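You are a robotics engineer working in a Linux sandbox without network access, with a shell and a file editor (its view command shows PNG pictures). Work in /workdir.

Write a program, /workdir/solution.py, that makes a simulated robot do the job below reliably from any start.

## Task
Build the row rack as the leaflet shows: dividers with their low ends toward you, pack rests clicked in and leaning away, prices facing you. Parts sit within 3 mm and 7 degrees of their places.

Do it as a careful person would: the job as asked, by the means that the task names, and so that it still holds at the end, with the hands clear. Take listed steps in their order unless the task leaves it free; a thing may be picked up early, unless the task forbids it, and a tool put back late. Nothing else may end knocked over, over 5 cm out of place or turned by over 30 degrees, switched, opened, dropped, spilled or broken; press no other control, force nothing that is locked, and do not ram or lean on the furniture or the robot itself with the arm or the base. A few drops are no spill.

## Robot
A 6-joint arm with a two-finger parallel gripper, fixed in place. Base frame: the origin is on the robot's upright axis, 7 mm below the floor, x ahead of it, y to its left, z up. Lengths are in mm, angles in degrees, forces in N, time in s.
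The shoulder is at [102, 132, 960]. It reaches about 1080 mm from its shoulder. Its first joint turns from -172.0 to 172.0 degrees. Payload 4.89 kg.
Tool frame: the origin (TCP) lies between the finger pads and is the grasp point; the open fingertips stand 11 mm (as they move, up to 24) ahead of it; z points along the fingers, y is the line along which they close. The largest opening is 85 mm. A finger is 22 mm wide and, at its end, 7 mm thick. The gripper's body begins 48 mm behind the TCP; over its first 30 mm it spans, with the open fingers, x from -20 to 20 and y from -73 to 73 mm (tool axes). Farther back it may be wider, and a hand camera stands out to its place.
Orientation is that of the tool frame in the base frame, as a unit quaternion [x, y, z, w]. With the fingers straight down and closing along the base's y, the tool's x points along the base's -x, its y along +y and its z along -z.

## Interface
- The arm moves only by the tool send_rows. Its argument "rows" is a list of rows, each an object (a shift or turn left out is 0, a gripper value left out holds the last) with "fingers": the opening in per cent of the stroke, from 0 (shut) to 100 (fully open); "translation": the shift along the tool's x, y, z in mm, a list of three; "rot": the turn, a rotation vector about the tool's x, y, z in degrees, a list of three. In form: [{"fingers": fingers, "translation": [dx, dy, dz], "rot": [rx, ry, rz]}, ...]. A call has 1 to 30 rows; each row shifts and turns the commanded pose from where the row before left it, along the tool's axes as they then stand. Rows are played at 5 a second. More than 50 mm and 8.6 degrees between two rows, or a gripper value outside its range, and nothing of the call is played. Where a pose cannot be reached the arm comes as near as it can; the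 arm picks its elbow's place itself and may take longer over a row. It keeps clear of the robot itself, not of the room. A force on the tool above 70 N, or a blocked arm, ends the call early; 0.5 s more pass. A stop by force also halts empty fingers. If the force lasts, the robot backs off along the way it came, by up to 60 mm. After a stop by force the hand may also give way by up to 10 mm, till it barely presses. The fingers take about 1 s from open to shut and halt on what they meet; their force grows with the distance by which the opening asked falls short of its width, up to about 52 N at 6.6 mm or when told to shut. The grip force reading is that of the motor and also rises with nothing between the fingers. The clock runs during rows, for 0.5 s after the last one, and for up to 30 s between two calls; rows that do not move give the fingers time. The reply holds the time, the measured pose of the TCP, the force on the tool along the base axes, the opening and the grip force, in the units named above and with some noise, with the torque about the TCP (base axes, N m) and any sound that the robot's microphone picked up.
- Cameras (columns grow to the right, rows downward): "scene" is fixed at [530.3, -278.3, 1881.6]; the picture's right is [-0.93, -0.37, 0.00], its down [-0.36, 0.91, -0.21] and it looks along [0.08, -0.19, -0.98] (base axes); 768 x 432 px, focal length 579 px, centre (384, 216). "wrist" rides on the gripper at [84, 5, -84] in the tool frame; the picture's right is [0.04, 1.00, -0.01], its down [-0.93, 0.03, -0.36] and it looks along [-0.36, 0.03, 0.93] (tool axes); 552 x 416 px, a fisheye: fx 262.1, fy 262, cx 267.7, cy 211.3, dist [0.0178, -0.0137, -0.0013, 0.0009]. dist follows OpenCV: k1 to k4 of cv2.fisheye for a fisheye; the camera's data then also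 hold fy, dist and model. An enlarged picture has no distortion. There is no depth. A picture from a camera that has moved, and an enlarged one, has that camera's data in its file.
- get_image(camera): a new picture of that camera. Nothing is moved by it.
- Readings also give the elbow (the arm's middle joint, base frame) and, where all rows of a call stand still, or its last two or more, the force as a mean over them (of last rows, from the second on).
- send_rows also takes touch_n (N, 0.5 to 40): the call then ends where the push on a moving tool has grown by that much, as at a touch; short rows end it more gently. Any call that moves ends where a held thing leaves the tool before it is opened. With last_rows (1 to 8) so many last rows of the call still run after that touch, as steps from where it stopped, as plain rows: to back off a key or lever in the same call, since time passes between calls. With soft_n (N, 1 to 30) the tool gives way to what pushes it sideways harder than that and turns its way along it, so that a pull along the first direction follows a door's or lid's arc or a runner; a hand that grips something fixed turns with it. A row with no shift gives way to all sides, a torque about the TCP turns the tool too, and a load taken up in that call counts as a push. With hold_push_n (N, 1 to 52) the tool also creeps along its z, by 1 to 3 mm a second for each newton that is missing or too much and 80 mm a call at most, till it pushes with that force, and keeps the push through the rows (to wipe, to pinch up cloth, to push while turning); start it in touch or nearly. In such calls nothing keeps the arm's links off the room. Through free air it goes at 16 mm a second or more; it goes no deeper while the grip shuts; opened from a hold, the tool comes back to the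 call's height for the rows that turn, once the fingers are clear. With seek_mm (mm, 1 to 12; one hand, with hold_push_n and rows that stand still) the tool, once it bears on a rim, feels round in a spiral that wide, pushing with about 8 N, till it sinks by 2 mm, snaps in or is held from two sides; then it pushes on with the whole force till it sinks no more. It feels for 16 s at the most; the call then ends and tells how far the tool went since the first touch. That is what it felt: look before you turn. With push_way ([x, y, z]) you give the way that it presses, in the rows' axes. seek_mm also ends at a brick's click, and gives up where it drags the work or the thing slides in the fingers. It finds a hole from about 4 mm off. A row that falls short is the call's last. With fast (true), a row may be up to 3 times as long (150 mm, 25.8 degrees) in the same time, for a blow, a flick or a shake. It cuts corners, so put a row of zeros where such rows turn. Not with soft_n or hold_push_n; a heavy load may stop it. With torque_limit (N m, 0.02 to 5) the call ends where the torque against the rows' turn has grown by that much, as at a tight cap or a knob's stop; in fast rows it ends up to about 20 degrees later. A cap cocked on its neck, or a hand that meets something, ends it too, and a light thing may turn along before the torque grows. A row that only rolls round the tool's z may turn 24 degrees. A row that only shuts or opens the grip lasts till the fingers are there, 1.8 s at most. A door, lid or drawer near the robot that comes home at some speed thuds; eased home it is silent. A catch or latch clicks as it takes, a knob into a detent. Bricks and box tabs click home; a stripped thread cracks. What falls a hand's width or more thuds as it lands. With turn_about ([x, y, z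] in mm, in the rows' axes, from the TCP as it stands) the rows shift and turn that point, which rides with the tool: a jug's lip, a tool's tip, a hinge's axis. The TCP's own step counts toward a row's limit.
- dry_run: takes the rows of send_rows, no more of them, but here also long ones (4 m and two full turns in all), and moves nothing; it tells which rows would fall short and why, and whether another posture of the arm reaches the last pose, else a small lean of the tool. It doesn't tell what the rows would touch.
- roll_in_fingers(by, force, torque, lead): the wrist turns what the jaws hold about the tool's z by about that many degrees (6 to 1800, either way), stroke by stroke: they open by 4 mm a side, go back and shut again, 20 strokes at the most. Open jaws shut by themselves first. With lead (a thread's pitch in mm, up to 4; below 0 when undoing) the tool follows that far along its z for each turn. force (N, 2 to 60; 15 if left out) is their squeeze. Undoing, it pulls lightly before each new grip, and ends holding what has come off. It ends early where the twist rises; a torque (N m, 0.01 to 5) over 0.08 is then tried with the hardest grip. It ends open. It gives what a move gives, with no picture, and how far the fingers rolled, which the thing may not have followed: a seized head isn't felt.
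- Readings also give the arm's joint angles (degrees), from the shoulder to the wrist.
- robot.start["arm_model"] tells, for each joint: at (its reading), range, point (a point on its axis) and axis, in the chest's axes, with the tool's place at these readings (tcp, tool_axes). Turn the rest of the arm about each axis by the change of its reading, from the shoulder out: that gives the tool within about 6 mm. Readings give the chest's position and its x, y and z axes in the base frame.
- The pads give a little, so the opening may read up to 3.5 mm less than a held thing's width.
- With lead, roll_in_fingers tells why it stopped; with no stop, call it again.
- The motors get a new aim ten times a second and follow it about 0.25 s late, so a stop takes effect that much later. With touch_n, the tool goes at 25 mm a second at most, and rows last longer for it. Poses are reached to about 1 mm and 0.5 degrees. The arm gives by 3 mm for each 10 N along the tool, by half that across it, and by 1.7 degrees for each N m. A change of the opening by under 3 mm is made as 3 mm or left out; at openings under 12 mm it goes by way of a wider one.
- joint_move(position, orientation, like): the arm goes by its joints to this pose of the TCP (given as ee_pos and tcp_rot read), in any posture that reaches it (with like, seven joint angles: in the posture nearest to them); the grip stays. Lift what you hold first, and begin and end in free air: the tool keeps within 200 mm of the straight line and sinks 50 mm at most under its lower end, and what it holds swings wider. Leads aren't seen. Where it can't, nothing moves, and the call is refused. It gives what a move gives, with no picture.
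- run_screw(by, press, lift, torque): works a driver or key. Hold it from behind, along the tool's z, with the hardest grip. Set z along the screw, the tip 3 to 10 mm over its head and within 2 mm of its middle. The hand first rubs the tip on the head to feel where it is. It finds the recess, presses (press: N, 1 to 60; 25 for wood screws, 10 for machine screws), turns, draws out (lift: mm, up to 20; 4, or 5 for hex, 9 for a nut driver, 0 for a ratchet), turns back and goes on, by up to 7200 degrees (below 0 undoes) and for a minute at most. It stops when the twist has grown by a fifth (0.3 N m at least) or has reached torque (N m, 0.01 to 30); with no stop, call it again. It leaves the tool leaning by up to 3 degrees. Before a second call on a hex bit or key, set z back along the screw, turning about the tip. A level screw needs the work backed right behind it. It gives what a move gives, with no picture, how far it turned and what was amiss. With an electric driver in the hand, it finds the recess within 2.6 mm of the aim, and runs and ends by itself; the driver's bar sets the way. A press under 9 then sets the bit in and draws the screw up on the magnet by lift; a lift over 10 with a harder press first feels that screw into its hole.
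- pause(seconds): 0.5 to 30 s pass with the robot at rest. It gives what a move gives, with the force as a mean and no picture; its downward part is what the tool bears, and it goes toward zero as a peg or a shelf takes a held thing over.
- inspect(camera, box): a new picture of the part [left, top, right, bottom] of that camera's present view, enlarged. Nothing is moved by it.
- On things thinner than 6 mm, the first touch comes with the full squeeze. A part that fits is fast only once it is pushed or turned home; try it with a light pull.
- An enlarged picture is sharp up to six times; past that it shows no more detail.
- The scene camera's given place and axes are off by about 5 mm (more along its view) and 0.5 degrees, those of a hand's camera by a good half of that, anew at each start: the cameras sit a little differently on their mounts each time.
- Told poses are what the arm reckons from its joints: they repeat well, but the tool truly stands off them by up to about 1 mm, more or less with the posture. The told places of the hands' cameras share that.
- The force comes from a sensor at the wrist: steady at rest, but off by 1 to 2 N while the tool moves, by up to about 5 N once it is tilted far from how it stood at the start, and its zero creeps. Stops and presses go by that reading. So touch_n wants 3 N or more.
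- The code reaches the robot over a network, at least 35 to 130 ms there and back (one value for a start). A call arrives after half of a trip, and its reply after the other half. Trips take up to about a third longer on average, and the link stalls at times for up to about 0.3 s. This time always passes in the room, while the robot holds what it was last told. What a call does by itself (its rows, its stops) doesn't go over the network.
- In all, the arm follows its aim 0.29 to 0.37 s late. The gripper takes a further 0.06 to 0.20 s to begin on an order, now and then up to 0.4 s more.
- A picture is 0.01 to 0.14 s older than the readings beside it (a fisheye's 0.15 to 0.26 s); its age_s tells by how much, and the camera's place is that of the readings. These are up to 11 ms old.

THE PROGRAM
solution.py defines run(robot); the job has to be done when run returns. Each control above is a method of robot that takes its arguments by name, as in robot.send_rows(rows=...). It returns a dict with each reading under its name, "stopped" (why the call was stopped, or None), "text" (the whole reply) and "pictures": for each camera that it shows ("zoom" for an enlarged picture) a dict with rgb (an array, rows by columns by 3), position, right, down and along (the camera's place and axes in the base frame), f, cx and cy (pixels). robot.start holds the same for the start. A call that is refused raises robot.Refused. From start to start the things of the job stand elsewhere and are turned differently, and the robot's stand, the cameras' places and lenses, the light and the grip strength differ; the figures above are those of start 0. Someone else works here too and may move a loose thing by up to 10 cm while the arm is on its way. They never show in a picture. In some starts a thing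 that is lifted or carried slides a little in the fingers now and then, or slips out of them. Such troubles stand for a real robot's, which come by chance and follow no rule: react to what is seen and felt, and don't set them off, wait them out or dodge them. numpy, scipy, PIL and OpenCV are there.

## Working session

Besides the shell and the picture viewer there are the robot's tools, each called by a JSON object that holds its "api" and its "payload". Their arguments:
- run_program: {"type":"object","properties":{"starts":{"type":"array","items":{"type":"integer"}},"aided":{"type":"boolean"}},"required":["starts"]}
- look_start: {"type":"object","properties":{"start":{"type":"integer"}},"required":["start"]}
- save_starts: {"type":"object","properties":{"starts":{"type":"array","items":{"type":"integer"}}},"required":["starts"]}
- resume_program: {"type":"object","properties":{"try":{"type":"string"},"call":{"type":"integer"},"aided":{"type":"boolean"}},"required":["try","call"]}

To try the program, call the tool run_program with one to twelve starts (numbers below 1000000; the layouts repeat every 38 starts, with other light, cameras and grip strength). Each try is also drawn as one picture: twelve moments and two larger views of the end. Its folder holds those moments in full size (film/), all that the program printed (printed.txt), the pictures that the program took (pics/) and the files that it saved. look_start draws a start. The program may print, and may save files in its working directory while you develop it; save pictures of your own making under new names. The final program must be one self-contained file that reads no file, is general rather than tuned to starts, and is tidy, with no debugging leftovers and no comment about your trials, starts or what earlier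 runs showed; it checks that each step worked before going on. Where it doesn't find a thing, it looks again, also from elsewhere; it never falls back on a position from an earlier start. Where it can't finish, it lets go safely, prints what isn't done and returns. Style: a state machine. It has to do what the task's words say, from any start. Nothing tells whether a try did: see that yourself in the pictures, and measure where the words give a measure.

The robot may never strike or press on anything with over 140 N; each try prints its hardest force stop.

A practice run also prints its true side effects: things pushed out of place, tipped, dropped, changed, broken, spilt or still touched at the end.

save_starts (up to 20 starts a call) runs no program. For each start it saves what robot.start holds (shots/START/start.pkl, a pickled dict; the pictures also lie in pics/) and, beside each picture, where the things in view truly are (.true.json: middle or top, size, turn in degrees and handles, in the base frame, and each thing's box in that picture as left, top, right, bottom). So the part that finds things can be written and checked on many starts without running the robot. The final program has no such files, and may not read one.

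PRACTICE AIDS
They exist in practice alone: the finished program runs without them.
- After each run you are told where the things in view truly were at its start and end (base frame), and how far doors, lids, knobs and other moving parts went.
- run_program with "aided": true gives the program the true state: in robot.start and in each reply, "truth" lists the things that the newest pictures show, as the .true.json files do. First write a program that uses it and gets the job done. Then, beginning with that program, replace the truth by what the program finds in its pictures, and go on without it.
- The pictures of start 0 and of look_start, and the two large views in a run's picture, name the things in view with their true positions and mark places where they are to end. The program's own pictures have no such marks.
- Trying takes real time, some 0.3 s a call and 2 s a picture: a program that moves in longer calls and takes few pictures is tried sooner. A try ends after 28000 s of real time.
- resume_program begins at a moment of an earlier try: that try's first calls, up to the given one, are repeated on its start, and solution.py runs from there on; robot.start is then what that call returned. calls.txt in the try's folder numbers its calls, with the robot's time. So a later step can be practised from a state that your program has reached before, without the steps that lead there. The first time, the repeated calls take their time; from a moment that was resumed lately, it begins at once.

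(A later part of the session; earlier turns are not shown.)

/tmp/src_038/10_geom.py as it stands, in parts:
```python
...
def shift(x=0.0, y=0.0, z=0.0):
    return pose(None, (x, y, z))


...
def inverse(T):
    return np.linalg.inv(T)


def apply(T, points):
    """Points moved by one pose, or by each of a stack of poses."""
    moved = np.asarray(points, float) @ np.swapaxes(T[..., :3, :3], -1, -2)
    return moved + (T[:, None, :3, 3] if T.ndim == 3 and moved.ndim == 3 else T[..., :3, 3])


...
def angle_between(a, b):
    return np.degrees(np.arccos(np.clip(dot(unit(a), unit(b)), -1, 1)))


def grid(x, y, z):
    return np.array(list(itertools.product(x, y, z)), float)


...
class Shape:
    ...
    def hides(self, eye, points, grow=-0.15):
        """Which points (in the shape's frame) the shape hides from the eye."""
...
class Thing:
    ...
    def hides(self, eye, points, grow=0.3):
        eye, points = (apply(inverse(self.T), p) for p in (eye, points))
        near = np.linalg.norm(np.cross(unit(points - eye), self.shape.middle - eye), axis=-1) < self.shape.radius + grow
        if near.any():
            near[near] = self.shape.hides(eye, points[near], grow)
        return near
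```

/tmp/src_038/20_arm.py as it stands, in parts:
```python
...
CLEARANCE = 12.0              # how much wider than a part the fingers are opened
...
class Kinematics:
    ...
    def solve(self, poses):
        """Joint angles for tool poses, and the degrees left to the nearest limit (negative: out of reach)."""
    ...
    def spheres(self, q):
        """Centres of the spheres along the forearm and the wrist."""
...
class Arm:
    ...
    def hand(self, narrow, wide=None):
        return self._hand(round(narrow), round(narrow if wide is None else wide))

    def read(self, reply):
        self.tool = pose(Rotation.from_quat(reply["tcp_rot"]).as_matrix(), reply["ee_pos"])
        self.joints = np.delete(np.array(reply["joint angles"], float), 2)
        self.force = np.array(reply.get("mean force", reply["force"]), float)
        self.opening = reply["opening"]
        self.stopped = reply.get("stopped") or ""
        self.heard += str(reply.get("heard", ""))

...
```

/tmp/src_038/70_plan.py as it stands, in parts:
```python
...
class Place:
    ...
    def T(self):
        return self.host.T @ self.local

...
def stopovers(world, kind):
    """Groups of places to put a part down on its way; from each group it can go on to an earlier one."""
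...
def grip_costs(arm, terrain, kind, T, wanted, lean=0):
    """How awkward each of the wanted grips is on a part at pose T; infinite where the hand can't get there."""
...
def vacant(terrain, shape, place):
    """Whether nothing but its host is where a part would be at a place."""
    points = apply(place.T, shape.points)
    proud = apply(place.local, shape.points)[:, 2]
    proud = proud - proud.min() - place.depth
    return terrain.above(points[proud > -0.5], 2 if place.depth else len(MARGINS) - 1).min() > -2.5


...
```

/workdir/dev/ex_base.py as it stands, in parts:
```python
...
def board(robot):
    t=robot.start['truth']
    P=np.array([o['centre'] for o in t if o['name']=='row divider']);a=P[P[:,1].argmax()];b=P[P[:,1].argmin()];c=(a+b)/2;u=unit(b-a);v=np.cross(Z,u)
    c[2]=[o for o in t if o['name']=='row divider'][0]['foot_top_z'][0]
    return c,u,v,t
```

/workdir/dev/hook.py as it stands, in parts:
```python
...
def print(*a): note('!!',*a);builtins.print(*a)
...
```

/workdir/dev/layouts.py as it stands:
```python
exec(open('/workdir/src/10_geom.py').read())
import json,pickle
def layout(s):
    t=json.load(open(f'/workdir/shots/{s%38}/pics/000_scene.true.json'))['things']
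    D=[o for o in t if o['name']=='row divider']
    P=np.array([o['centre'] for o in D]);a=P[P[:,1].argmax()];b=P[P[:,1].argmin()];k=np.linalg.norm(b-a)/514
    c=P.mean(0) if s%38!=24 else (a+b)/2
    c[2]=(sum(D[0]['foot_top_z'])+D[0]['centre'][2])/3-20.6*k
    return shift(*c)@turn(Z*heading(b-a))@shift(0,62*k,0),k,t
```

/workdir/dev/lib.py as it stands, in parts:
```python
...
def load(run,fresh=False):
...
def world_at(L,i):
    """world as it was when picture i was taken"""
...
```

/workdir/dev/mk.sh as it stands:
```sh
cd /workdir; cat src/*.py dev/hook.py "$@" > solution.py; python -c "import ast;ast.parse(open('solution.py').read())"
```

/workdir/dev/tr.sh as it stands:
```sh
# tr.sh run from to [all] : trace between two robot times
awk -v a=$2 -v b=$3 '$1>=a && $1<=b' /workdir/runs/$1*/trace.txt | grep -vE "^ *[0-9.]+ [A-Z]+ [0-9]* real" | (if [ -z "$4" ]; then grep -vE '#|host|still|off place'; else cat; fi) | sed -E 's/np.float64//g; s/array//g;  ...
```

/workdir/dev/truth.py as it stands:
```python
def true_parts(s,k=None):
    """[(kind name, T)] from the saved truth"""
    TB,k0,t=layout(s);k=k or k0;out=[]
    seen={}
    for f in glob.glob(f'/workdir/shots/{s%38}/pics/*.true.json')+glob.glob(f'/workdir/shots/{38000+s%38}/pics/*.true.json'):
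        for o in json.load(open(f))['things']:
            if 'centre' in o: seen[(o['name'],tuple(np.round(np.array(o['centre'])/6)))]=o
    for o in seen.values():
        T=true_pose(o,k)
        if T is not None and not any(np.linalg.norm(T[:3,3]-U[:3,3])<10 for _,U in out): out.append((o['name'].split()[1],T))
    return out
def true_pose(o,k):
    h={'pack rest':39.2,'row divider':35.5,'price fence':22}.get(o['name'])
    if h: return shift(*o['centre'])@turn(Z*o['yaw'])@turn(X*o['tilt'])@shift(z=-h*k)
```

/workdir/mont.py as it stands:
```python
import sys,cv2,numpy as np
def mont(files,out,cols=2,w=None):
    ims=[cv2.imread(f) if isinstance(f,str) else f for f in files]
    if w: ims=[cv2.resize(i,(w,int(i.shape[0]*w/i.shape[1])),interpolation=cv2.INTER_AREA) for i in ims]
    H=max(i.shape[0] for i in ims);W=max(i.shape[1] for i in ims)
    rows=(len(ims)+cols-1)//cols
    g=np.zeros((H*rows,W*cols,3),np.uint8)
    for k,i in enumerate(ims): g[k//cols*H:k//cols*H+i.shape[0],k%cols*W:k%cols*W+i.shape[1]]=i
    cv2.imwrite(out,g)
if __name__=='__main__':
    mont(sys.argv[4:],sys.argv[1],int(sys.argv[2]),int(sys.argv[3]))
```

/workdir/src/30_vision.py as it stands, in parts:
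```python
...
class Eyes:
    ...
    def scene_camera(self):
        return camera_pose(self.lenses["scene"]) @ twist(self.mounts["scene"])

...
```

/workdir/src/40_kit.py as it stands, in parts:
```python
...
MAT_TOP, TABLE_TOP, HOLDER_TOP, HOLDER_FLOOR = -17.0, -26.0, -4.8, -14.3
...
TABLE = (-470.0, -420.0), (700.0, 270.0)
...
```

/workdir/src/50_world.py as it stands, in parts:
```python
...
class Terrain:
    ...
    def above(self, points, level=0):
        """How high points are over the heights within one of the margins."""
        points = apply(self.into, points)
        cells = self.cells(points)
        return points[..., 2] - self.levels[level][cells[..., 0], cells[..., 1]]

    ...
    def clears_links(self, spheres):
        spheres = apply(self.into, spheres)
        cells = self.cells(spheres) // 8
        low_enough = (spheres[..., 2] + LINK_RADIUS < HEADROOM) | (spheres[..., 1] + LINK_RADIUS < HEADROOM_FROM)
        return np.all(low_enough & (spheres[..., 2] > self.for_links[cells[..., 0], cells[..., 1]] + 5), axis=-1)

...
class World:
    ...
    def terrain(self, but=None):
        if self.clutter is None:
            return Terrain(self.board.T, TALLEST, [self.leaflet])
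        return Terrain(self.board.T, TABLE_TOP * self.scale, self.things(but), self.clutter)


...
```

View /tmp/m.png

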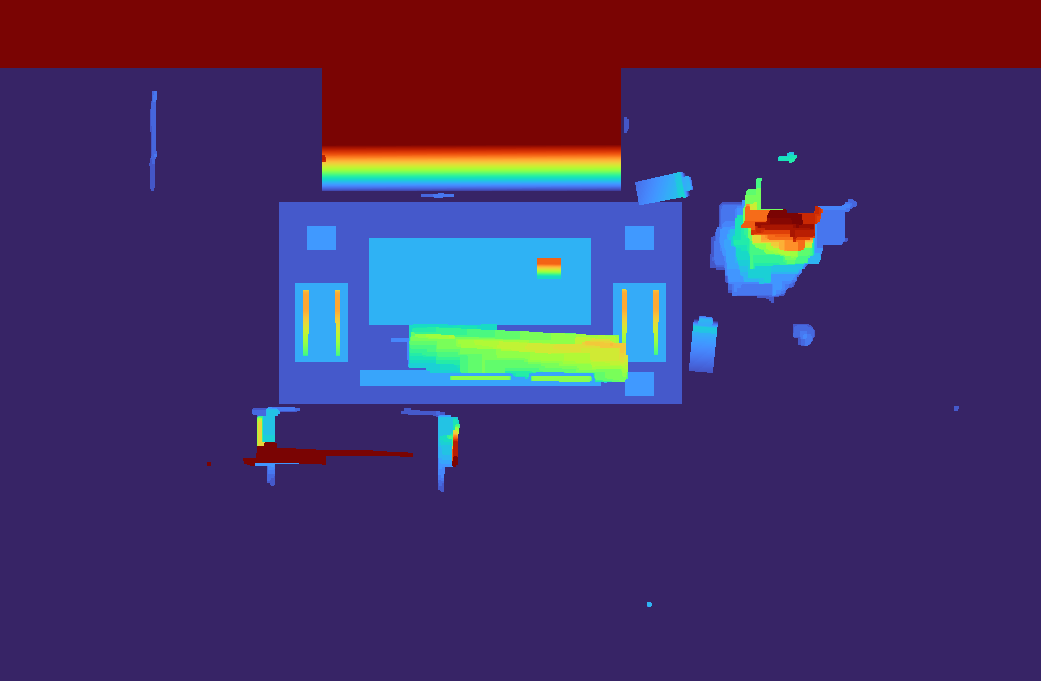

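```bash
cd /workdir && cat > /tmp/t_d.py <<'EOF'
exec(open('/workdir/dev/lib.py').read())
L=load('038_start114007');arm=L['arm'];w,p=world_at(L,82);L['view'](82);t=w.terrain(p);B=inverse(w.board.T);k=p.kind
A=np.ones(len(k.grips),bool);G=stopovers(w,k)
ly=np.zeros(len(A),bool)
for pl in G[2]:
    if (pl.T@inverse(p.T))[2,2]>0.99: ly|=np.isfinite(grip_costs(arm,t,k,pl.T,A))
print(ly.sum(),'least standing tilt',np.sort(angle_between(k.grips[ly][:,:3,2],-Z))[:30].round())
for pl in p.homes+G[0]+G[1]:
    c=grip_costs(arm,t,k,pl.T,A);print(pl.local[:3,3],round(pl.local[0,0]),vacant(t,k.shape,pl),np.isfinite(c).sum(),np.isfinite(c[ly]).sum())
for pl in G[1]:
  for g in np.flatnonzero(ly&(angle_between(k.grips[:,:3,2],-Z)<50)):
    tool=pl.T@k.grips[g];hand=arm.hand(k.widths[g],k.widths[g]+CLEARANCE);poses=np.array([shift(z=d)@tool for d in (0,20,60)])
    q,sp=arm.kinematics.solve(poses)
    print(pl.local[0,3].round(),g,(B@tool)[:3,2],'spare',sp.min().round(),t.clears_links(arm.kinematics.spheres(q)).all(),'fing %.0f body %.0f'%(t.above(apply(tool,hand.finger_points),0).min(),t.above(apply(tool,hand.body_points),3).min()),q[0].round())
EOF
python /tmp/t_d.py
```

```text
294 least standing tilt [45. 45. 53. 53. 53. 53. 53. 53. 61. 61. 61. 61. 61. 61. 61. 61. 61. 61. 69. 69. 69. 69. 69. 69. 69. 69. 69. 69. 69. 69.]
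[-103.26   18.89  -10.21] 1 True 38 0
[  0.    18.89 -10.21] 1 True 25 0
[103.26  18.89 -10.21] 1 False 0 0
[ 238.58 -155.68  -15.11] 1 False 45 0
[ 238.58 -155.68  -15.11] -1 False 54 5
[238.58  63.29 -15.11] 1 True 39 0
[238.58  63.29 -15.11] -1 True 34 0
[-238.58   63.29  -15.11] 1 True 28 0
[-238.58   63.29  -15.11] -1 True 31 0
[-103.26   18.89  -10.21] -1 True 35 0
[  0.    18.89 -10.21] -1 True 28 0
[103.26  18.89 -10.21] -1 False 6 1
-103.0 35 [ 0.    0.71 -0.7 ] spare 40.0 False fing 26 body 20 [-24.  44. 107. 196.  98.   8.]
-103.0 107 [ 0.    0.71 -0.7 ] spare 40.0 False fing 35 body 32 [-24.  43. 108. 196.  98.   8.]
0.0 35 [ 0.    0.71 -0.7 ] spare 43.0 False fing 26 body 1 [-35.  42. 113. 201.  90.   0.]
0.0 107 [ 0.    0.71 -0.7 ] spare 43.0 False fing 35 body 11 [-35.  41. 114. 200.  90.   0.]
103.0 35 [ 0.    0.71 -0.7 ] spare 40.0 True fing -3 body -5 [-47.  41. 117. 202.  82.  -8.]
103.0 107 [ 0.    0.71 -0.7 ] spare 40.0 True fing 12 body 8 [-47.  39. 117. 201.  82.  -8.]
```

```bash
cd /workdir && sh dev/mk.sh && timeout 570 python dev/smoke.py 030_start38027:187 | uniq -c | tail; python - <<'EOF'
exec(open('/workdir/dev/lib.py').read())
L=load('038_start114009');w,p=world_at(L,137)
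table = apply(w.board.T, grid(*(np.arange(low, high, 3) for low, high in zip(*TABLE)), [TABLE_TOP]))
print(len(table),w.leaflet.hides(L['eyes'].scene_camera[:3,3],table).sum())
EOF
```

```text
      1 The rack is built.
89700 7027
```

{"api": "run_program", "payload": {"starts": [114000,114003,114006,114008,114010,114012,114013,114014,114015,114016,114017,114023]}}

```text
start 114000: the program ran to its end; ended at 1396 s after 877 calls; force stops 0; side effects: none; picture: runs/039_start114000/film.png
truly, at the start (base frame, mm): row divider middle [820.0, -406.0, 793.0], turned 123.0 degrees; row divider middle [781.0, -432.0, 793.0], turned 123.0 degrees; row divider middle [435.0, -659.0, 793.0], turned 123.0 degrees; row divider middle [396.0, -685.0, 793.0], turned 123.0 degrees; price fence middle [566.0, -453.0, 777.0], turned 43.0 degrees; price fence middle [466.0, -543.0, 780.0], turned 33.0 degrees; price fence middle [662.0, -414.0, 780.0], turned 33.0 degrees; pack rest middle [973.0, -484.0, 754.0], turned 90.0 degrees; pack rest middle [477.0, -850.0, 759.0], turned 20.0 degrees; pack rest middle [346.0, -770.0, 754.0], turned 134.0 degrees
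truly, at the end (base frame, mm): row divider middle [767.0, -518.0, 797.0], turned -57.0 degrees; row divider middle [682.0, -573.0, 797.0], turned -57.0 degrees; row divider middle [518.0, -682.0, 797.0], turned -57.0 degrees; row divider middle [600.0, -627.0, 797.0], turned -57.0 degrees; price fence middle [695.0, -499.0, 783.0], turned -147.0 degrees; price fence middle [611.0, -555.0, 783.0], turned -147.0 degrees; price fence middle [528.0, -609.0, 783.0], turned -147.0 degrees; pack rest middle [650.0, -612.0, 801.0], turned -146.0 degrees; pack rest middle [733.0, -558.0, 801.0], turned -147.0 degrees; pack rest middle [567.0, -667.0, 801.0], turned -147.0 degrees
TAKE: the part slipped out of the fingers
PUT: the fence did not go in
RETHINK: the part slipped out of the fingers
The rack is built.

start 114003: the program ran to its end; ended at 1325 s after 838 calls; force stops 0; side effects: none; picture: runs/039_start114003/film.png
truly, at the start (base frame, mm): row divider middle [820.0, -192.0, 782.0], turned 130.0 degrees; row divider middle [783.0, -224.0, 782.0], turned 130.0 degrees; row divider middle [449.0, -508.0, 782.0], turned 130.0 degrees; row divider middle [412.0, -541.0, 782.0], turned 130.0 degrees; price fence middle [561.0, -302.0, 768.0], turned 40.0 degrees; price fence middle [467.0, -383.0, 768.0], turned 40.0 degrees; price fence middle [656.0, -221.0, 768.0], turned 40.0 degrees; pack rest middle [938.0, -242.0, 746.0], turned 107.0 degrees; pack rest middle [503.0, -668.0, 749.0], turned -102.0 degrees; pack rest middle [376.0, -594.0, 740.0], turned 45.0 degrees; yellow t-shirt middle [366.0, -769.0, 770.0], its own corners (two of the hem, then the upper outer ends) [[319.0, -699.0, 735.0], [391.0, -757.0, 735.0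], [299.0, -848.0, 734.0], [385.0, -677.0, 735.0]], the middle of its top edge [370.0, -881.0, 740.0], 17% lying open
truly, at the end (base frame, mm): row divider middle [775.0, -308.0, 786.0], turned -47.0 degrees; row divider middle [697.0, -379.0, 786.0], turned -47.0 degrees; row divider middle [542.0, -522.0, 786.0], turned -47.0 degrees; row divider middle [619.0, -451.0, 786.0], turned -47.0 degrees; price fence middle [695.0, -301.0, 772.0], turned -137.0 degrees; price fence middle [617.0, -374.0, 772.0], turned -137.0 degrees; price fence middle [540.0, -446.0, 772.0], turned -137.0 degrees; pack rest middle [745.0, -356.0, 791.0], turned -137.0 degrees; pack rest middle [590.0, -500.0, 791.0], turned -137.0 degrees; pack rest middle [668.0, -428.0, 791.0], turned -137.0 degrees
PUT: the part slipped out of the fingers
PUT: the part slipped out of the fingers
PUT: the fence did not go in
The rack is built.

start 114006: the program ran to its end; ended at 1017 s after 703 calls; force stops 0; side effects: none; picture: runs/039_start114006/film.png
truly, at the start (base frame, mm): row divider middle [769.0, -342.0, 788.0], turned 131.0 degrees; row divider middle [734.0, -372.0, 788.0], turned 131.0 degrees; row divider middle [426.0, -637.0, 788.0], turned 131.0 degrees; row divider middle [391.0, -668.0, 788.0], turned 131.0 degrees; price fence middle [441.0, -520.0, 775.0], turned -139.0 degrees; price fence middle [529.0, -445.0, 775.0], turned -139.0 degrees; price fence middle [616.0, -369.0, 775.0], turned 41.0 degrees; pack rest middle [854.0, -377.0, 755.0], turned -45.0 degrees; pack rest middle [490.0, -830.0, 754.0], turned -99.0 degrees; pack rest middle [265.0, -645.0, 749.0], turned 75.0 degrees
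truly, at the end (base frame, mm): row divider middle [732.0, -456.0, 792.0], turned -49.0 degrees; row divider middle [508.0, -650.0, 792.0], turned -49.0 degrees; row divider middle [658.0, -520.0, 792.0], turned -49.0 degrees; row divider middle [585.0, -584.0, 792.0], turned -49.0 degrees; price fence middle [659.0, -448.0, 778.0], turned -139.0 degrees; price fence middle [586.0, -512.0, 778.0], turned -139.0 degrees; price fence middle [512.0, -576.0, 778.0], turned -139.0 degrees; pack rest middle [631.0, -564.0, 796.0], turned -139.0 degrees; pack rest middle [704.0, -499.0, 796.0], turned -139.0 degrees; pack rest middle [557.0, -628.0, 796.0], turned -139.0 degrees
PUT: the divider did not go in
PUT: the divider did not go in
The rack is built.

start 114008: the program ran to its end; ended at 1057 s after 693 calls; force stops 0; side effects: none; picture: runs/039_start114008/film.png
truly, at the start (base frame, mm): row divider middle [642.0, 458.0, 783.0], turned 2.0 degrees; row divider middle [643.0, 411.0, 783.0], turned -178.0 degrees; row divider middle [655.0, -6.0, 783.0], turned -178.0 degrees; row divider middle [656.0, -53.0, 783.0], turned -178.0 degrees; price fence middle [569.0, 200.0, 769.0], turned 92.0 degrees; price fence middle [557.0, 77.0, 766.0], turned 94.0 degrees; price fence middle [548.0, 311.0, 766.0], turned 92.0 degrees; pack rest middle [700.0, 523.0, 748.0], turned 125.0 degrees; pack rest middle [753.0, -102.0, 748.0], turned -88.0 degrees; pack rest middle [525.0, -90.0, 747.0], turned -161.0 degrees; row rack parts board middle [678.0, 203.0, 748.0], turned -88.0 degrees; row rack base middle [711.0, 204.0, 753.0], turned -88.0 degrees; row rack leaflet middle [942.0, 242.0, 862.0], turned -89.0 degrees
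truly, at the end (base frame, mm): row divider middle [710.0, 353.0, 787.0], turned 1.0 degrees; row divider middle [712.0, 255.0, 787.0], turned 1.0 degrees; row divider middle [717.0, 54.0, 787.0], turned 1.0 degrees; row divider middle [715.0, 151.0, 787.0], turned 1.0 degrees; price fence middle [656.0, 301.0, 773.0], turned -89.0 degrees; price fence middle [658.0, 202.0, 773.0], turned -88.0 degrees; price fence middle [661.0, 101.0, 773.0], turned -89.0 degrees; pack rest middle [728.0, 203.0, 791.0], turned -88.0 degrees; pack rest middle [726.0, 304.0, 791.0], turned -88.0 degrees; pack rest middle [731.0, 103.0, 791.0], turned -89.0 degrees
The rack is built.

start 114010: the program ran to its end; ended at 1178 s after 753 calls; force stops 0; side effects: none; picture: runs/039_start114010/film.png
truly, at the start (base frame, mm): row divider middle [691.0, -380.0, 785.0], turned 124.0 degrees; row divider middle [651.0, -406.0, 785.0], turned -56.0 degrees; row divider middle [302.0, -641.0, 785.0], turned 124.0 degrees; row divider middle [262.0, -668.0, 785.0], turned 124.0 degrees; price fence middle [332.0, -523.0, 771.0], turned -146.0 degrees; price fence middle [530.0, -390.0, 771.0], turned 34.0 degrees; price fence middle [415.0, -449.0, 768.0], turned 34.0 degrees; pack rest middle [801.0, -427.0, 745.0], turned -132.0 degrees; pack rest middle [309.0, -794.0, 753.0], turned 75.0 degrees; pack rest middle [209.0, -691.0, 749.0], turned 72.0 degrees; row rack parts board middle [493.0, -548.0, 750.0], turned -146.0 degrees; row rack base middle [511.0, -575.0, 755.0], turned -146.0 degrees; yellow t-shirt middle [181.0, -895.0, 775.0], its own corners (two of the hem, then the upper outer ends) [[143.0, -820.0, 739.0], [208.0, -885.0, 739.0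], [107.0, -965.0, 739.0], [211.0, -805.0, 739.0]], the middle of its top edge [173.0, -1006.0, 745.0], 17% lying open
truly, at the end (base frame, mm): row divider middle [637.0, -494.0, 789.0], turned -56.0 degrees; row divider middle [552.0, -550.0, 789.0], turned -57.0 degrees; row divider middle [382.0, -663.0, 789.0], turned -57.0 degrees; row divider middle [468.0, -606.0, 789.0], turned -57.0 degrees; price fence middle [564.0, -474.0, 775.0], turned -147.0 degrees; price fence middle [479.0, -531.0, 775.0], turned -147.0 degrees; price fence middle [394.0, -587.0, 775.0], turned -147.0 degrees; pack rest middle [434.0, -646.0, 793.0], turned -146.0 degrees; pack rest middle [603.0, -535.0, 793.0], turned -146.0 degrees; pack rest middle [518.0, -590.0, 793.0], turned -147.0 degrees; row rack parts board middle [493.0, -548.0, 750.0], turned -146.0 degrees
PUT: the part slipped out of the fingers
TAKE: the part slipped out of the fingers
PUT: the divider did not go in
PUT: the part slipped out of the fingers
The rack is built.

start 114012: the program ran to its end; ended at 1410 s after 826 calls; force stops 0; side effects: none; picture: runs/039_start114012/film.png
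truly, at the start (base frame, mm): row divider middle [812.0, -168.0, 786.0], turned 146.0 degrees; row divider middle [784.0, -209.0, 786.0], turned 146.0 degrees; row divider middle [541.0, -568.0, 786.0], turned 146.0 degrees; row divider middle [513.0, -608.0, 786.0], turned 146.0 degrees; price fence middle [593.0, -341.0, 772.0], turned 56.0 degrees; price fence middle [524.0, -443.0, 772.0], turned 56.0 degrees; price fence middle [662.0, -239.0, 772.0], turned 56.0 degrees; pack rest middle [981.0, -204.0, 749.0], turned 34.0 degrees; pack rest middle [643.0, -726.0, 753.0], turned -59.0 degrees; pack rest middle [401.0, -616.0, 745.0], turned -142.0 degrees
truly, at the end (base frame, mm): row divider middle [803.0, -295.0, 790.0], turned -33.0 degrees; row divider middle [632.0, -556.0, 790.0], turned -33.0 degrees; row divider middle [747.0, -382.0, 790.0], turned -33.0 degrees; row divider middle [689.0, -469.0, 790.0], turned -33.0 degrees; price fence middle [727.0, -307.0, 776.0], turned -123.0 degrees; price fence middle [669.0, -395.0, 776.0], turned -123.0 degrees; price fence middle [612.0, -482.0, 776.0], turned -123.0 degrees; pack rest middle [730.0, -435.0, 795.0], turned -123.0 degrees; pack rest middle [787.0, -348.0, 795.0], turned -123.0 degrees; pack rest middle [672.0, -522.0, 795.0], turned -123.0 degrees
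PUT: the part slipped out of the fingers
PUT: the part slipped out of the fingers
PUT: the part slipped out of the fingers
PUT: the divider did not go in
PLAN: there is no way to take the fence home
TAKE: the part is stuck
The rack is built.

start 114013: the program ran to its end; ended at 1099 s after 706 calls; force stops 0; side effects: none; picture: runs/039_start114013/film.png
truly, at the start (base frame, mm): row divider middle [722.0, 210.0, 793.0], turned 166.0 degrees; row divider middle [710.0, 162.0, 793.0], turned 166.0 degrees; row divider middle [603.0, -262.0, 793.0], turned 166.0 degrees; row divider middle [590.0, -310.0, 793.0], turned 166.0 degrees; price fence middle [574.0, -29.0, 779.0], turned 76.0 degrees; price fence middle [544.0, -150.0, 779.0], turned 76.0 degrees; price fence middle [605.0, 91.0, 779.0], turned 76.0 degrees; pack rest middle [930.0, 206.0, 755.0], turned 46.0 degrees; pack rest middle [700.0, -374.0, 760.0], turned -77.0 degrees; pack rest middle [452.0, -275.0, 756.0], turned 20.0 degrees
truly, at the end (base frame, mm): row divider middle [761.0, 86.0, 797.0], turned -14.0 degrees; row divider middle [735.0, -18.0, 797.0], turned -14.0 degrees; row divider middle [683.0, -220.0, 797.0], turned -14.0 degrees; row divider middle [709.0, -118.0, 797.0], turned -14.0 degrees; price fence middle [691.0, 50.0, 783.0], turned -104.0 degrees; price fence middle [666.0, -53.0, 783.0], turned -104.0 degrees; price fence middle [639.0, -155.0, 783.0], turned -104.0 degrees; pack rest middle [711.0, -173.0, 802.0], turned -105.0 degrees; pack rest middle [763.0, 31.0, 802.0], turned -104.0 degrees; pack rest middle [737.0, -71.0, 802.0], turned -104.0 degrees
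PUT: the pack rest did not go in
PUT: the pack rest did not go in
TAKE: the part is stuck
The rack is built.

start 114014: the program ran to its end; ended at 1145 s after 760 calls; force stops 0; side effects: none; picture: runs/039_start114014/film.png
truly, at the start (base frame, mm): row divider middle [634.0, 417.0, 786.0], turned 178.0 degrees; row divider middle [632.0, 369.0, 786.0], turned -2.0 degrees; row divider middle [619.0, -58.0, 786.0], turned 178.0 degrees; row divider middle [617.0, -106.0, 786.0], turned 178.0 degrees; price fence middle [524.0, 170.0, 769.0], turned 81.0 degrees; price fence middle [539.0, 37.0, 772.0], turned 88.0 degrees; price fence middle [547.0, 279.0, 772.0], turned 88.0 degrees; pack rest middle [779.0, 437.0, 754.0], turned -91.0 degrees; pack rest middle [739.0, -132.0, 754.0], turned 67.0 degrees; pack rest middle [630.0, -174.0, 749.0], turned -120.0 degrees; yellow t-shirt middle [755.0, -301.0, 775.0], its own corners (two of the hem, then the upper outer ends) [[671.0, -288.0, 740.0], [762.0, -273.0, 740.0], [768.0, -402.0, 739.0], [699.0, -224.0, 739.0]], the middle of its top edge [840.0, -372.0, 745.0], 17% lying open
truly, at the end (base frame, mm): row divider middle [697.0, 308.0, 790.0], turned -3.0 degrees; row divider middle [693.0, 207.0, 790.0], turned -2.0 degrees; row divider middle [685.0, -1.0, 790.0], turned -2.0 degrees; row divider middle [688.0, 102.0, 790.0], turned -2.0 degrees; price fence middle [639.0, 258.0, 776.0], turned -92.0 degrees; price fence middle [635.0, 156.0, 776.0], turned -92.0 degrees; price fence middle [630.0, 53.0, 776.0], turned -92.0 degrees; pack rest middle [702.0, 50.0, 794.0], turned -92.0 degrees; pack rest middle [710.0, 256.0, 794.0], turned -93.0 degrees; pack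 rest middle [706.0, 153.0, 794.0], turned -93.0 degrees
PUT: the part slipped out of the fingers
The rack is built.

start 114015: the program ran to its end; ended at 2160 s after 1253 calls; force stops 0; side effects: none; picture: runs/039_start114015/film.png
truly, at the start (base frame, mm): row divider middle [502.0, 608.0, 780.0], turned -168.0 degrees; row divider middle [511.0, 561.0, 780.0], turned -168.0 degrees; row divider middle [597.0, 143.0, 780.0], turned -168.0 degrees; row divider middle [607.0, 95.0, 780.0], turned -168.0 degrees; price fence middle [449.0, 454.0, 766.0], turned -78.0 degrees; price fence middle [498.0, 216.0, 766.0], turned 102.0 degrees; price fence middle [473.0, 335.0, 766.0], turned -78.0 degrees; pack rest middle [614.0, 677.0, 745.0], turned 23.0 degrees; pack rest middle [685.0, 141.0, 748.0], turned 9.0 degrees; pack rest middle [491.0, 7.0, 744.0], turned -5.0 degrees; yellow t-shirt middle [785.0, -62.0, 769.0], its own corners (two of the hem, then the upper outer ends) [[701.0, -69.0, 734.0], [787.0, -34.0, 734.0], [822.0, -158.0, 733.0], [714.0, -1.0, 733.0]], the middle of its top edge [885.0, -112.0, 739.0], 17% lying open
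truly, at the end (base frame, mm): row divider middle [590.0, 516.0, 784.0], turned 11.0 degrees; row divider middle [611.0, 417.0, 784.0], turned 12.0 degrees; row divider middle [652.0, 214.0, 784.0], turned 12.0 degrees; row divider middle [632.0, 313.0, 784.0], turned 12.0 degrees; price fence middle [544.0, 454.0, 770.0], turned -78.0 degrees; price fence middle [566.0, 353.0, 770.0], turned -78.0 degrees; price fence middle [586.0, 253.0, 770.0], turned -78.0 degrees; pack rest middle [616.0, 469.0, 788.0], turned -78.0 degrees; pack rest middle [636.0, 368.0, 788.0], turned -78.0 degrees; pack rest middle [657.0, 267.0, 788.0], turned -78.0 degrees
PUT: the part slipped out of the fingers
PUT: the pack rest did not go in
PUT: the part slipped out of the fingers
PUT: the part slipped out of the fingers
TAKE: the part slipped out of the fingers
PUT: the fence did not go in
PUT: the part slipped out of the fingers
PUT: the fence did not go in
PUT: the fence did not go in
PUT: the fence did not go in
PUT: the fence did not go in
PUT: the place has been moved
The rack is built.

start 114016: the program ran to its end; ended at 948 s after 653 calls; force stops 0; side effects: none; picture: runs/039_start114016/film.png
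truly, at the start (base frame, mm): row divider middle [816.0, -244.0, 791.0], turned 138.0 degrees; row divider middle [785.0, -279.0, 791.0], turned 138.0 degrees; row divider middle [507.0, -585.0, 791.0], turned 138.0 degrees; row divider middle [476.0, -620.0, 791.0], turned 138.0 degrees; price fence middle [675.0, -302.0, 774.0], turned -134.0 degrees; price fence middle [580.0, -352.0, 774.0], turned 33.0 degrees; price fence middle [508.0, -465.0, 777.0], turned 48.0 degrees; pack rest middle [957.0, -296.0, 755.0], turned -125.0 degrees; pack rest middle [535.0, -732.0, 757.0], turned -165.0 degrees; pack rest middle [369.0, -592.0, 756.0], turned 75.0 degrees; row rack parts board middle [667.0, -451.0, 756.0], turned -132.0 degrees; row rack base middle [691.0, -473.0, 761.0], turned -132.0 degrees
truly, at the end (base frame, mm): row divider middle [794.0, -364.0, 794.0], turned -42.0 degrees; row divider middle [593.0, -585.0, 794.0], turned -42.0 degrees; row divider middle [659.0, -513.0, 794.0], turned -42.0 degrees; row divider middle [727.0, -438.0, 794.0], turned -42.0 degrees; price fence middle [721.0, -364.0, 781.0], turned -132.0 degrees; price fence middle [653.0, -438.0, 781.0], turned -132.0 degrees; price fence middle [587.0, -512.0, 781.0], turned -132.0 degrees; pack rest middle [705.0, -485.0, 799.0], turned -133.0 degrees; pack rest middle [772.0, -411.0, 799.0], turned -132.0 degrees; pack rest middle [638.0, -558.0, 799.0], turned -132.0 degrees
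The rack is built.

start 114017: the program ran to its end; ended at 1011 s after 666 calls; force stops 0; side effects: none; picture: runs/039_start114017/film.png
truly, at the start (base frame, mm): row divider middle [595.0, 365.0, 787.0], turned -176.0 degrees; row divider middle [599.0, 315.0, 787.0], turned -176.0 degrees; row divider middle [629.0, -118.0, 787.0], turned -176.0 degrees; row divider middle [632.0, -167.0, 787.0], turned -176.0 degrees; price fence middle [521.0, 216.0, 773.0], turned -86.0 degrees; price fence middle [538.0, -30.0, 773.0], turned 94.0 degrees; price fence middle [530.0, 93.0, 773.0], turned -86.0 degrees; pack rest middle [651.0, 437.0, 746.0], turned 106.0 degrees; pack rest middle [831.0, -156.0, 751.0], turned -73.0 degrees; pack rest middle [619.0, -217.0, 752.0], turned 98.0 degrees
truly, at the end (base frame, mm): row divider middle [671.0, 260.0, 791.0], turned 4.0 degrees; row divider middle [678.0, 156.0, 791.0], turned 4.0 degrees; row divider middle [692.0, -53.0, 791.0], turned 4.0 degrees; row divider middle [686.0, 51.0, 791.0], turned 4.0 degrees; price fence middle [617.0, 204.0, 777.0], turned -86.0 degrees; price fence middle [624.0, 100.0, 777.0], turned -86.0 degrees; price fence middle [631.0, -4.0, 777.0], turned -86.0 degrees; pack rest middle [704.0, 0.0, 796.0], turned -86.0 degrees; pack rest middle [697.0, 105.0, 796.0], turned -86.0 degrees; pack rest middle [690.0, 209.0, 796.0], turned -86.0 degrees; row rack parts board middle [643.0, 101.0, 751.0], turned -86.0 degrees; row rack base middle [677.0, 103.0, 756.0], turned -86.0 degrees
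The rack is built.

start 114023: the program ran to its end; ended at 1073 s after 702 calls; force stops 0; side effects: none; picture: runs/039_start114023/film.png
truly, at the start (base frame, mm): row divider middle [745.0, 429.0, 795.0], turned 169.0 degrees; row divider middle [736.0, 383.0, 795.0], turned 169.0 degrees; row divider middle [660.0, -23.0, 795.0], turned 169.0 degrees; row divider middle [651.0, -69.0, 795.0], turned 169.0 degrees; price fence middle [585.0, 88.0, 779.0], turned 78.0 degrees; price fence middle [598.0, 183.0, 779.0], turned 71.0 degrees; price fence middle [641.0, 310.0, 781.0], turned 79.0 degrees; pack rest middle [900.0, 427.0, 764.0], turned 56.0 degrees; pack rest middle [816.0, -254.0, 755.0], turned 22.0 degrees; pack rest middle [418.0, -242.0, 771.0], turned 49.0 degrees; glue shelf middle [393.0, 267.0, 759.0], turned 160.0 degrees
truly, at the end (base frame, mm): row divider middle [789.0, 314.0, 799.0], turned -11.0 degrees; row divider middle [771.0, 219.0, 799.0], turned -11.0 degrees; row divider middle [753.0, 119.0, 799.0], turned -11.0 degrees; row divider middle [735.0, 23.0, 799.0], turned -11.0 degrees; price fence middle [727.0, 277.0, 785.0], turned -101.0 degrees; price fence middle [708.0, 179.0, 785.0], turned -101.0 degrees; price fence middle [690.0, 81.0, 785.0], turned -101.0 degrees; pack rest middle [758.0, 68.0, 803.0], turned -101.0 degrees; pack rest middle [795.0, 263.0, 803.0], turned -101.0 degrees; pack rest middle [776.0, 166.0, 803.0], turned -101.0 degrees; stand plinth middle [472.0, -286.0, 806.0], turned 58.0 degrees; glue stick middle [598.0, -413.0, 760.0], turned 66.0 degrees; glue shelf middle [393.0, 267.0, 759.0], turned 160.0 degrees; row rack parts board middle [726.0, 175.0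, 761.0], turned -101.0 degrees
The rack is built.
```

```bash
cd /workdir && for r in 114006 114013 114015; do echo "== $r"; grep -n -B3 -A3 "did not go in\|stuck\|moved" <(sh dev/tr.sh 039_start$r 0 9999) | cut -c1-130 | head -60; done
```

```text
== 114006
79- 701.5 plan 0 grip 15 w 4 cost 0 tilt 0 -> home [ 49. 3. -10.] tilt 0 0.9s
80- 713.7 took [-0.2 0. 1. 0. 0.1 0. ]
81- 725.7 lower False [ 0.2 0.4 25.2 0. 0.1 -0. ]
82: 727.6 !! PUT: the divider did not go in
83- 731.4 load 0.91 139 in tool [ 4.8 -0.1 19. 0.2 6.6 0. ]
84- 731.4 load 0.85 140 in tool [ 5.1 -0. 19.2 0.1 6.6 0.1]
85- 770.8 lower False [-1.6 -0.2 9.1 -0.3 -0.5 -0.6]
86: 772.7 !! PUT: the divider did not go in
87- 777.5 load 0.95 142 in tool [ 7.1 -0.1 2.2 0.1 7.6 -0. ]
88- 777.5 load 0.86 143 in tool [ 7.6 -0.1 2.2 0.1 7.6 0. ]
89- 788.3 lower True [ 0.1 -0.1 0.6 -0.1 0.1 -0.1]
== 114013
54- 503.2 took [-0.7 0. 0.2 0. -0.2 0. ]
55- 511.2 load 0.84 104 in tool [ 1.3 -0.1 1.3 0. 0.7 -0. ]
56- 516.0 lower False [-0.5 0.5 13.3 -0.2 0.1 -0.1]
57: 518.0 !! PUT: the pack rest did not go in
58- 523.1 load 0.89 105 in tool [ 1.6 -0. 4. 0. -1.3 -0. ]
59- 523.1 load 0.79 106 in tool [-0.1 0. 3.1 0. -1.2 -0. ]
60- 529.5 load 0.81 108 in tool [-0.1 0. 2.7 -0. -0.1 0. ]
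61- 534.2 lower False [ 0.8 0.1 13.1 -0.3 -0.1 0. ]
62: 536.1 !! PUT: the pack rest did not go in
63- 541.3 load 0.91 109 in tool [ 0.6 -0. 5.1 0. -2.1 -0. ]
64- 541.3 load 0.84 110 in tool [-0.9 -0.1 4.1 0. -2.1 -0. ]
65- 546.9 load 0.82 112 in tool [ 0.5 0.1 -0.4 -0. 1.3 0. ]
--
94- 904.8 match 0.83 [154, 155, 156] [ 0.8 -153.7 -17.5 -6.8 0.1 0.1] 
95- 904.8 price False
96- 904.8 plan 1 grip 12 w 4 cost 0 tilt 7 -> home [-106. -54. -10.] tilt 0 0.7s
97: 919.3 !! TAKE: the part is stuck
98- 927.7 match 0.96 [158, 159, 160] [ 0. -152.9 -14.5 -0.2 -5.1 -179.9] 
99- 927.7 price True
100- 927.7 plan 0 grip 126 w 4 cost 8 tilt 3 -> home [-106. -54. -10.] tilt 0 0.7s
== 114015
87- 725.0 load 0.93 136 in tool [ 0.7 0.4 -1.7 0.5 -0.2 -1. ]
88- 725.0 load 0.76 137 in tool [ 2.1 0.9 -3.9 0.7 -0.1 -1. ]
89- 751.6 lower False [ 0.9 2.3 7.1 0.1 0.1 -0.2]
90: 753.5 !! PUT: the pack rest did not go in
91- 757.8 load 0.88 138 in tool [-4.2 0.1 3.8 -0.4 -3. 0.9]
92- 757.8 load 0.76 139 in tool [-4.3 0. 4.4 -0.6 -3.2 0.9]
93- 762.3 load 0.84 141 in tool [-0.3 0.2 -0.1 0.4 -0.4 -0.5]
--
169-1502.2 drag None 19.4s
170-1537.8 took [-0.6 0. 0.3 0. 0.1 0. ]
171-1577.9 lower False [13.8 0.4 -1.4 -0.4 0.4 -0.6]
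172:1579.9 !! PUT: the fence did not go in
173-1584.7 load 0.93 236 in tool [ 1.6 -0. -1.4 -0.1 3.9 0.1]
174-1584.7 load 0.89 237 in tool [ 1.2 -0.1 0.4 -0. 3.7 -0.1]
175-1590.0 !! PUT: the part slipped out of the fingers
--
194-1693.4 plan 8 grip 2 w 4 cost 0 tilt 50 -> home [-103. -53. -10.] tilt 40 0.7s
195-1706.6 took [-0.4 0. 0.1 0. -0.1 0. ]
196-1721.0 lower False [ 0.9 -1.2 13.3 0. -0.1 -0. ]
197:1723.1 !! PUT: the fence did not go in
198-1727.5 load 0.78 257 in tool [ 1.8 -0. 1.5 -0. 2.2 0.1]
199-1727.5 load 0.89 258 in tool [ 0.8 0.1 2. -0.1 2.2 0.1]
200-1765.9 lower False [-2.2 0.7 9.9 -0.2 -0.3 -1.5]
201:1767.7 !! PUT: the fence did not go in
202-1772.6 load 0.77 260 in tool [ 1.2 -0. -1. 0. 0.6 0. ]
203-1772.6 load 0.88 261 in tool [ 0.6 -0. -0.9 0. 0.6 0. ]
204-1810.2 lower False [-0.9 0.8 10.7 0.6 -0.3 1.2]
205:1812.1 !! PUT: the fence did not go in
206-1816.7 load 0.78 263 in tool [-0.2 -0. 5.4 0. 2. 0. ]
207-1816.7 load 0.88 264 in tool [-1.1 -0. 5.7 -0. 2. -0. ]
208-1854.9 lower False [-2.3 -0.4 11.8 0.6 -0. -1.5]
209:1856.7 !! PUT: the fence did not go in
210-1859.9 load 0.77 266 in tool [-0.6 -0. -0.3 0. -2.2 0.1]
211-1859.9 load 0.91 267 in tool [-1.6 -0. -0.1 0. -2.2 0. ]
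212:1881.1 !! PUT: the place has been moved
213-1913.3 match 0.86 [272, 273, 274] [ 139.3 -228.4 19.1 100.9 41.5 -101.1] 
214-1913.3 price True
215-1913.3 plan 7 grip 86 w 4 cost 23 tilt 50 -> home [-103. -53. -10.] tilt 40 0.7s
```

```bash
cd /workdir && cat > dev/ends.py <<'EOF'
import sys,glob,cv2,numpy as np
exec(open('/workdir/dev/lib.py').read())
ims=[]
for d in sorted(glob.glob(f'/workdir/runs/{sys.argv[1]}_*')):
    im=cv2.imread(sorted(glob.glob(d+'/film/*.png'))[-1])
    print(d,im.shape)
    ims.append(im)
    cv2.putText(im,d.split('start')[1],(5,25),0,.8,(0,255,255),2)
mont(ims,'/tmp/m.png',3)
EOF
python dev/ends.py 039 | head -2
```

```text
/workdir/runs/039_start114000 (400, 640, 3)
/workdir/runs/039_start114003 (400, 640, 3)
```

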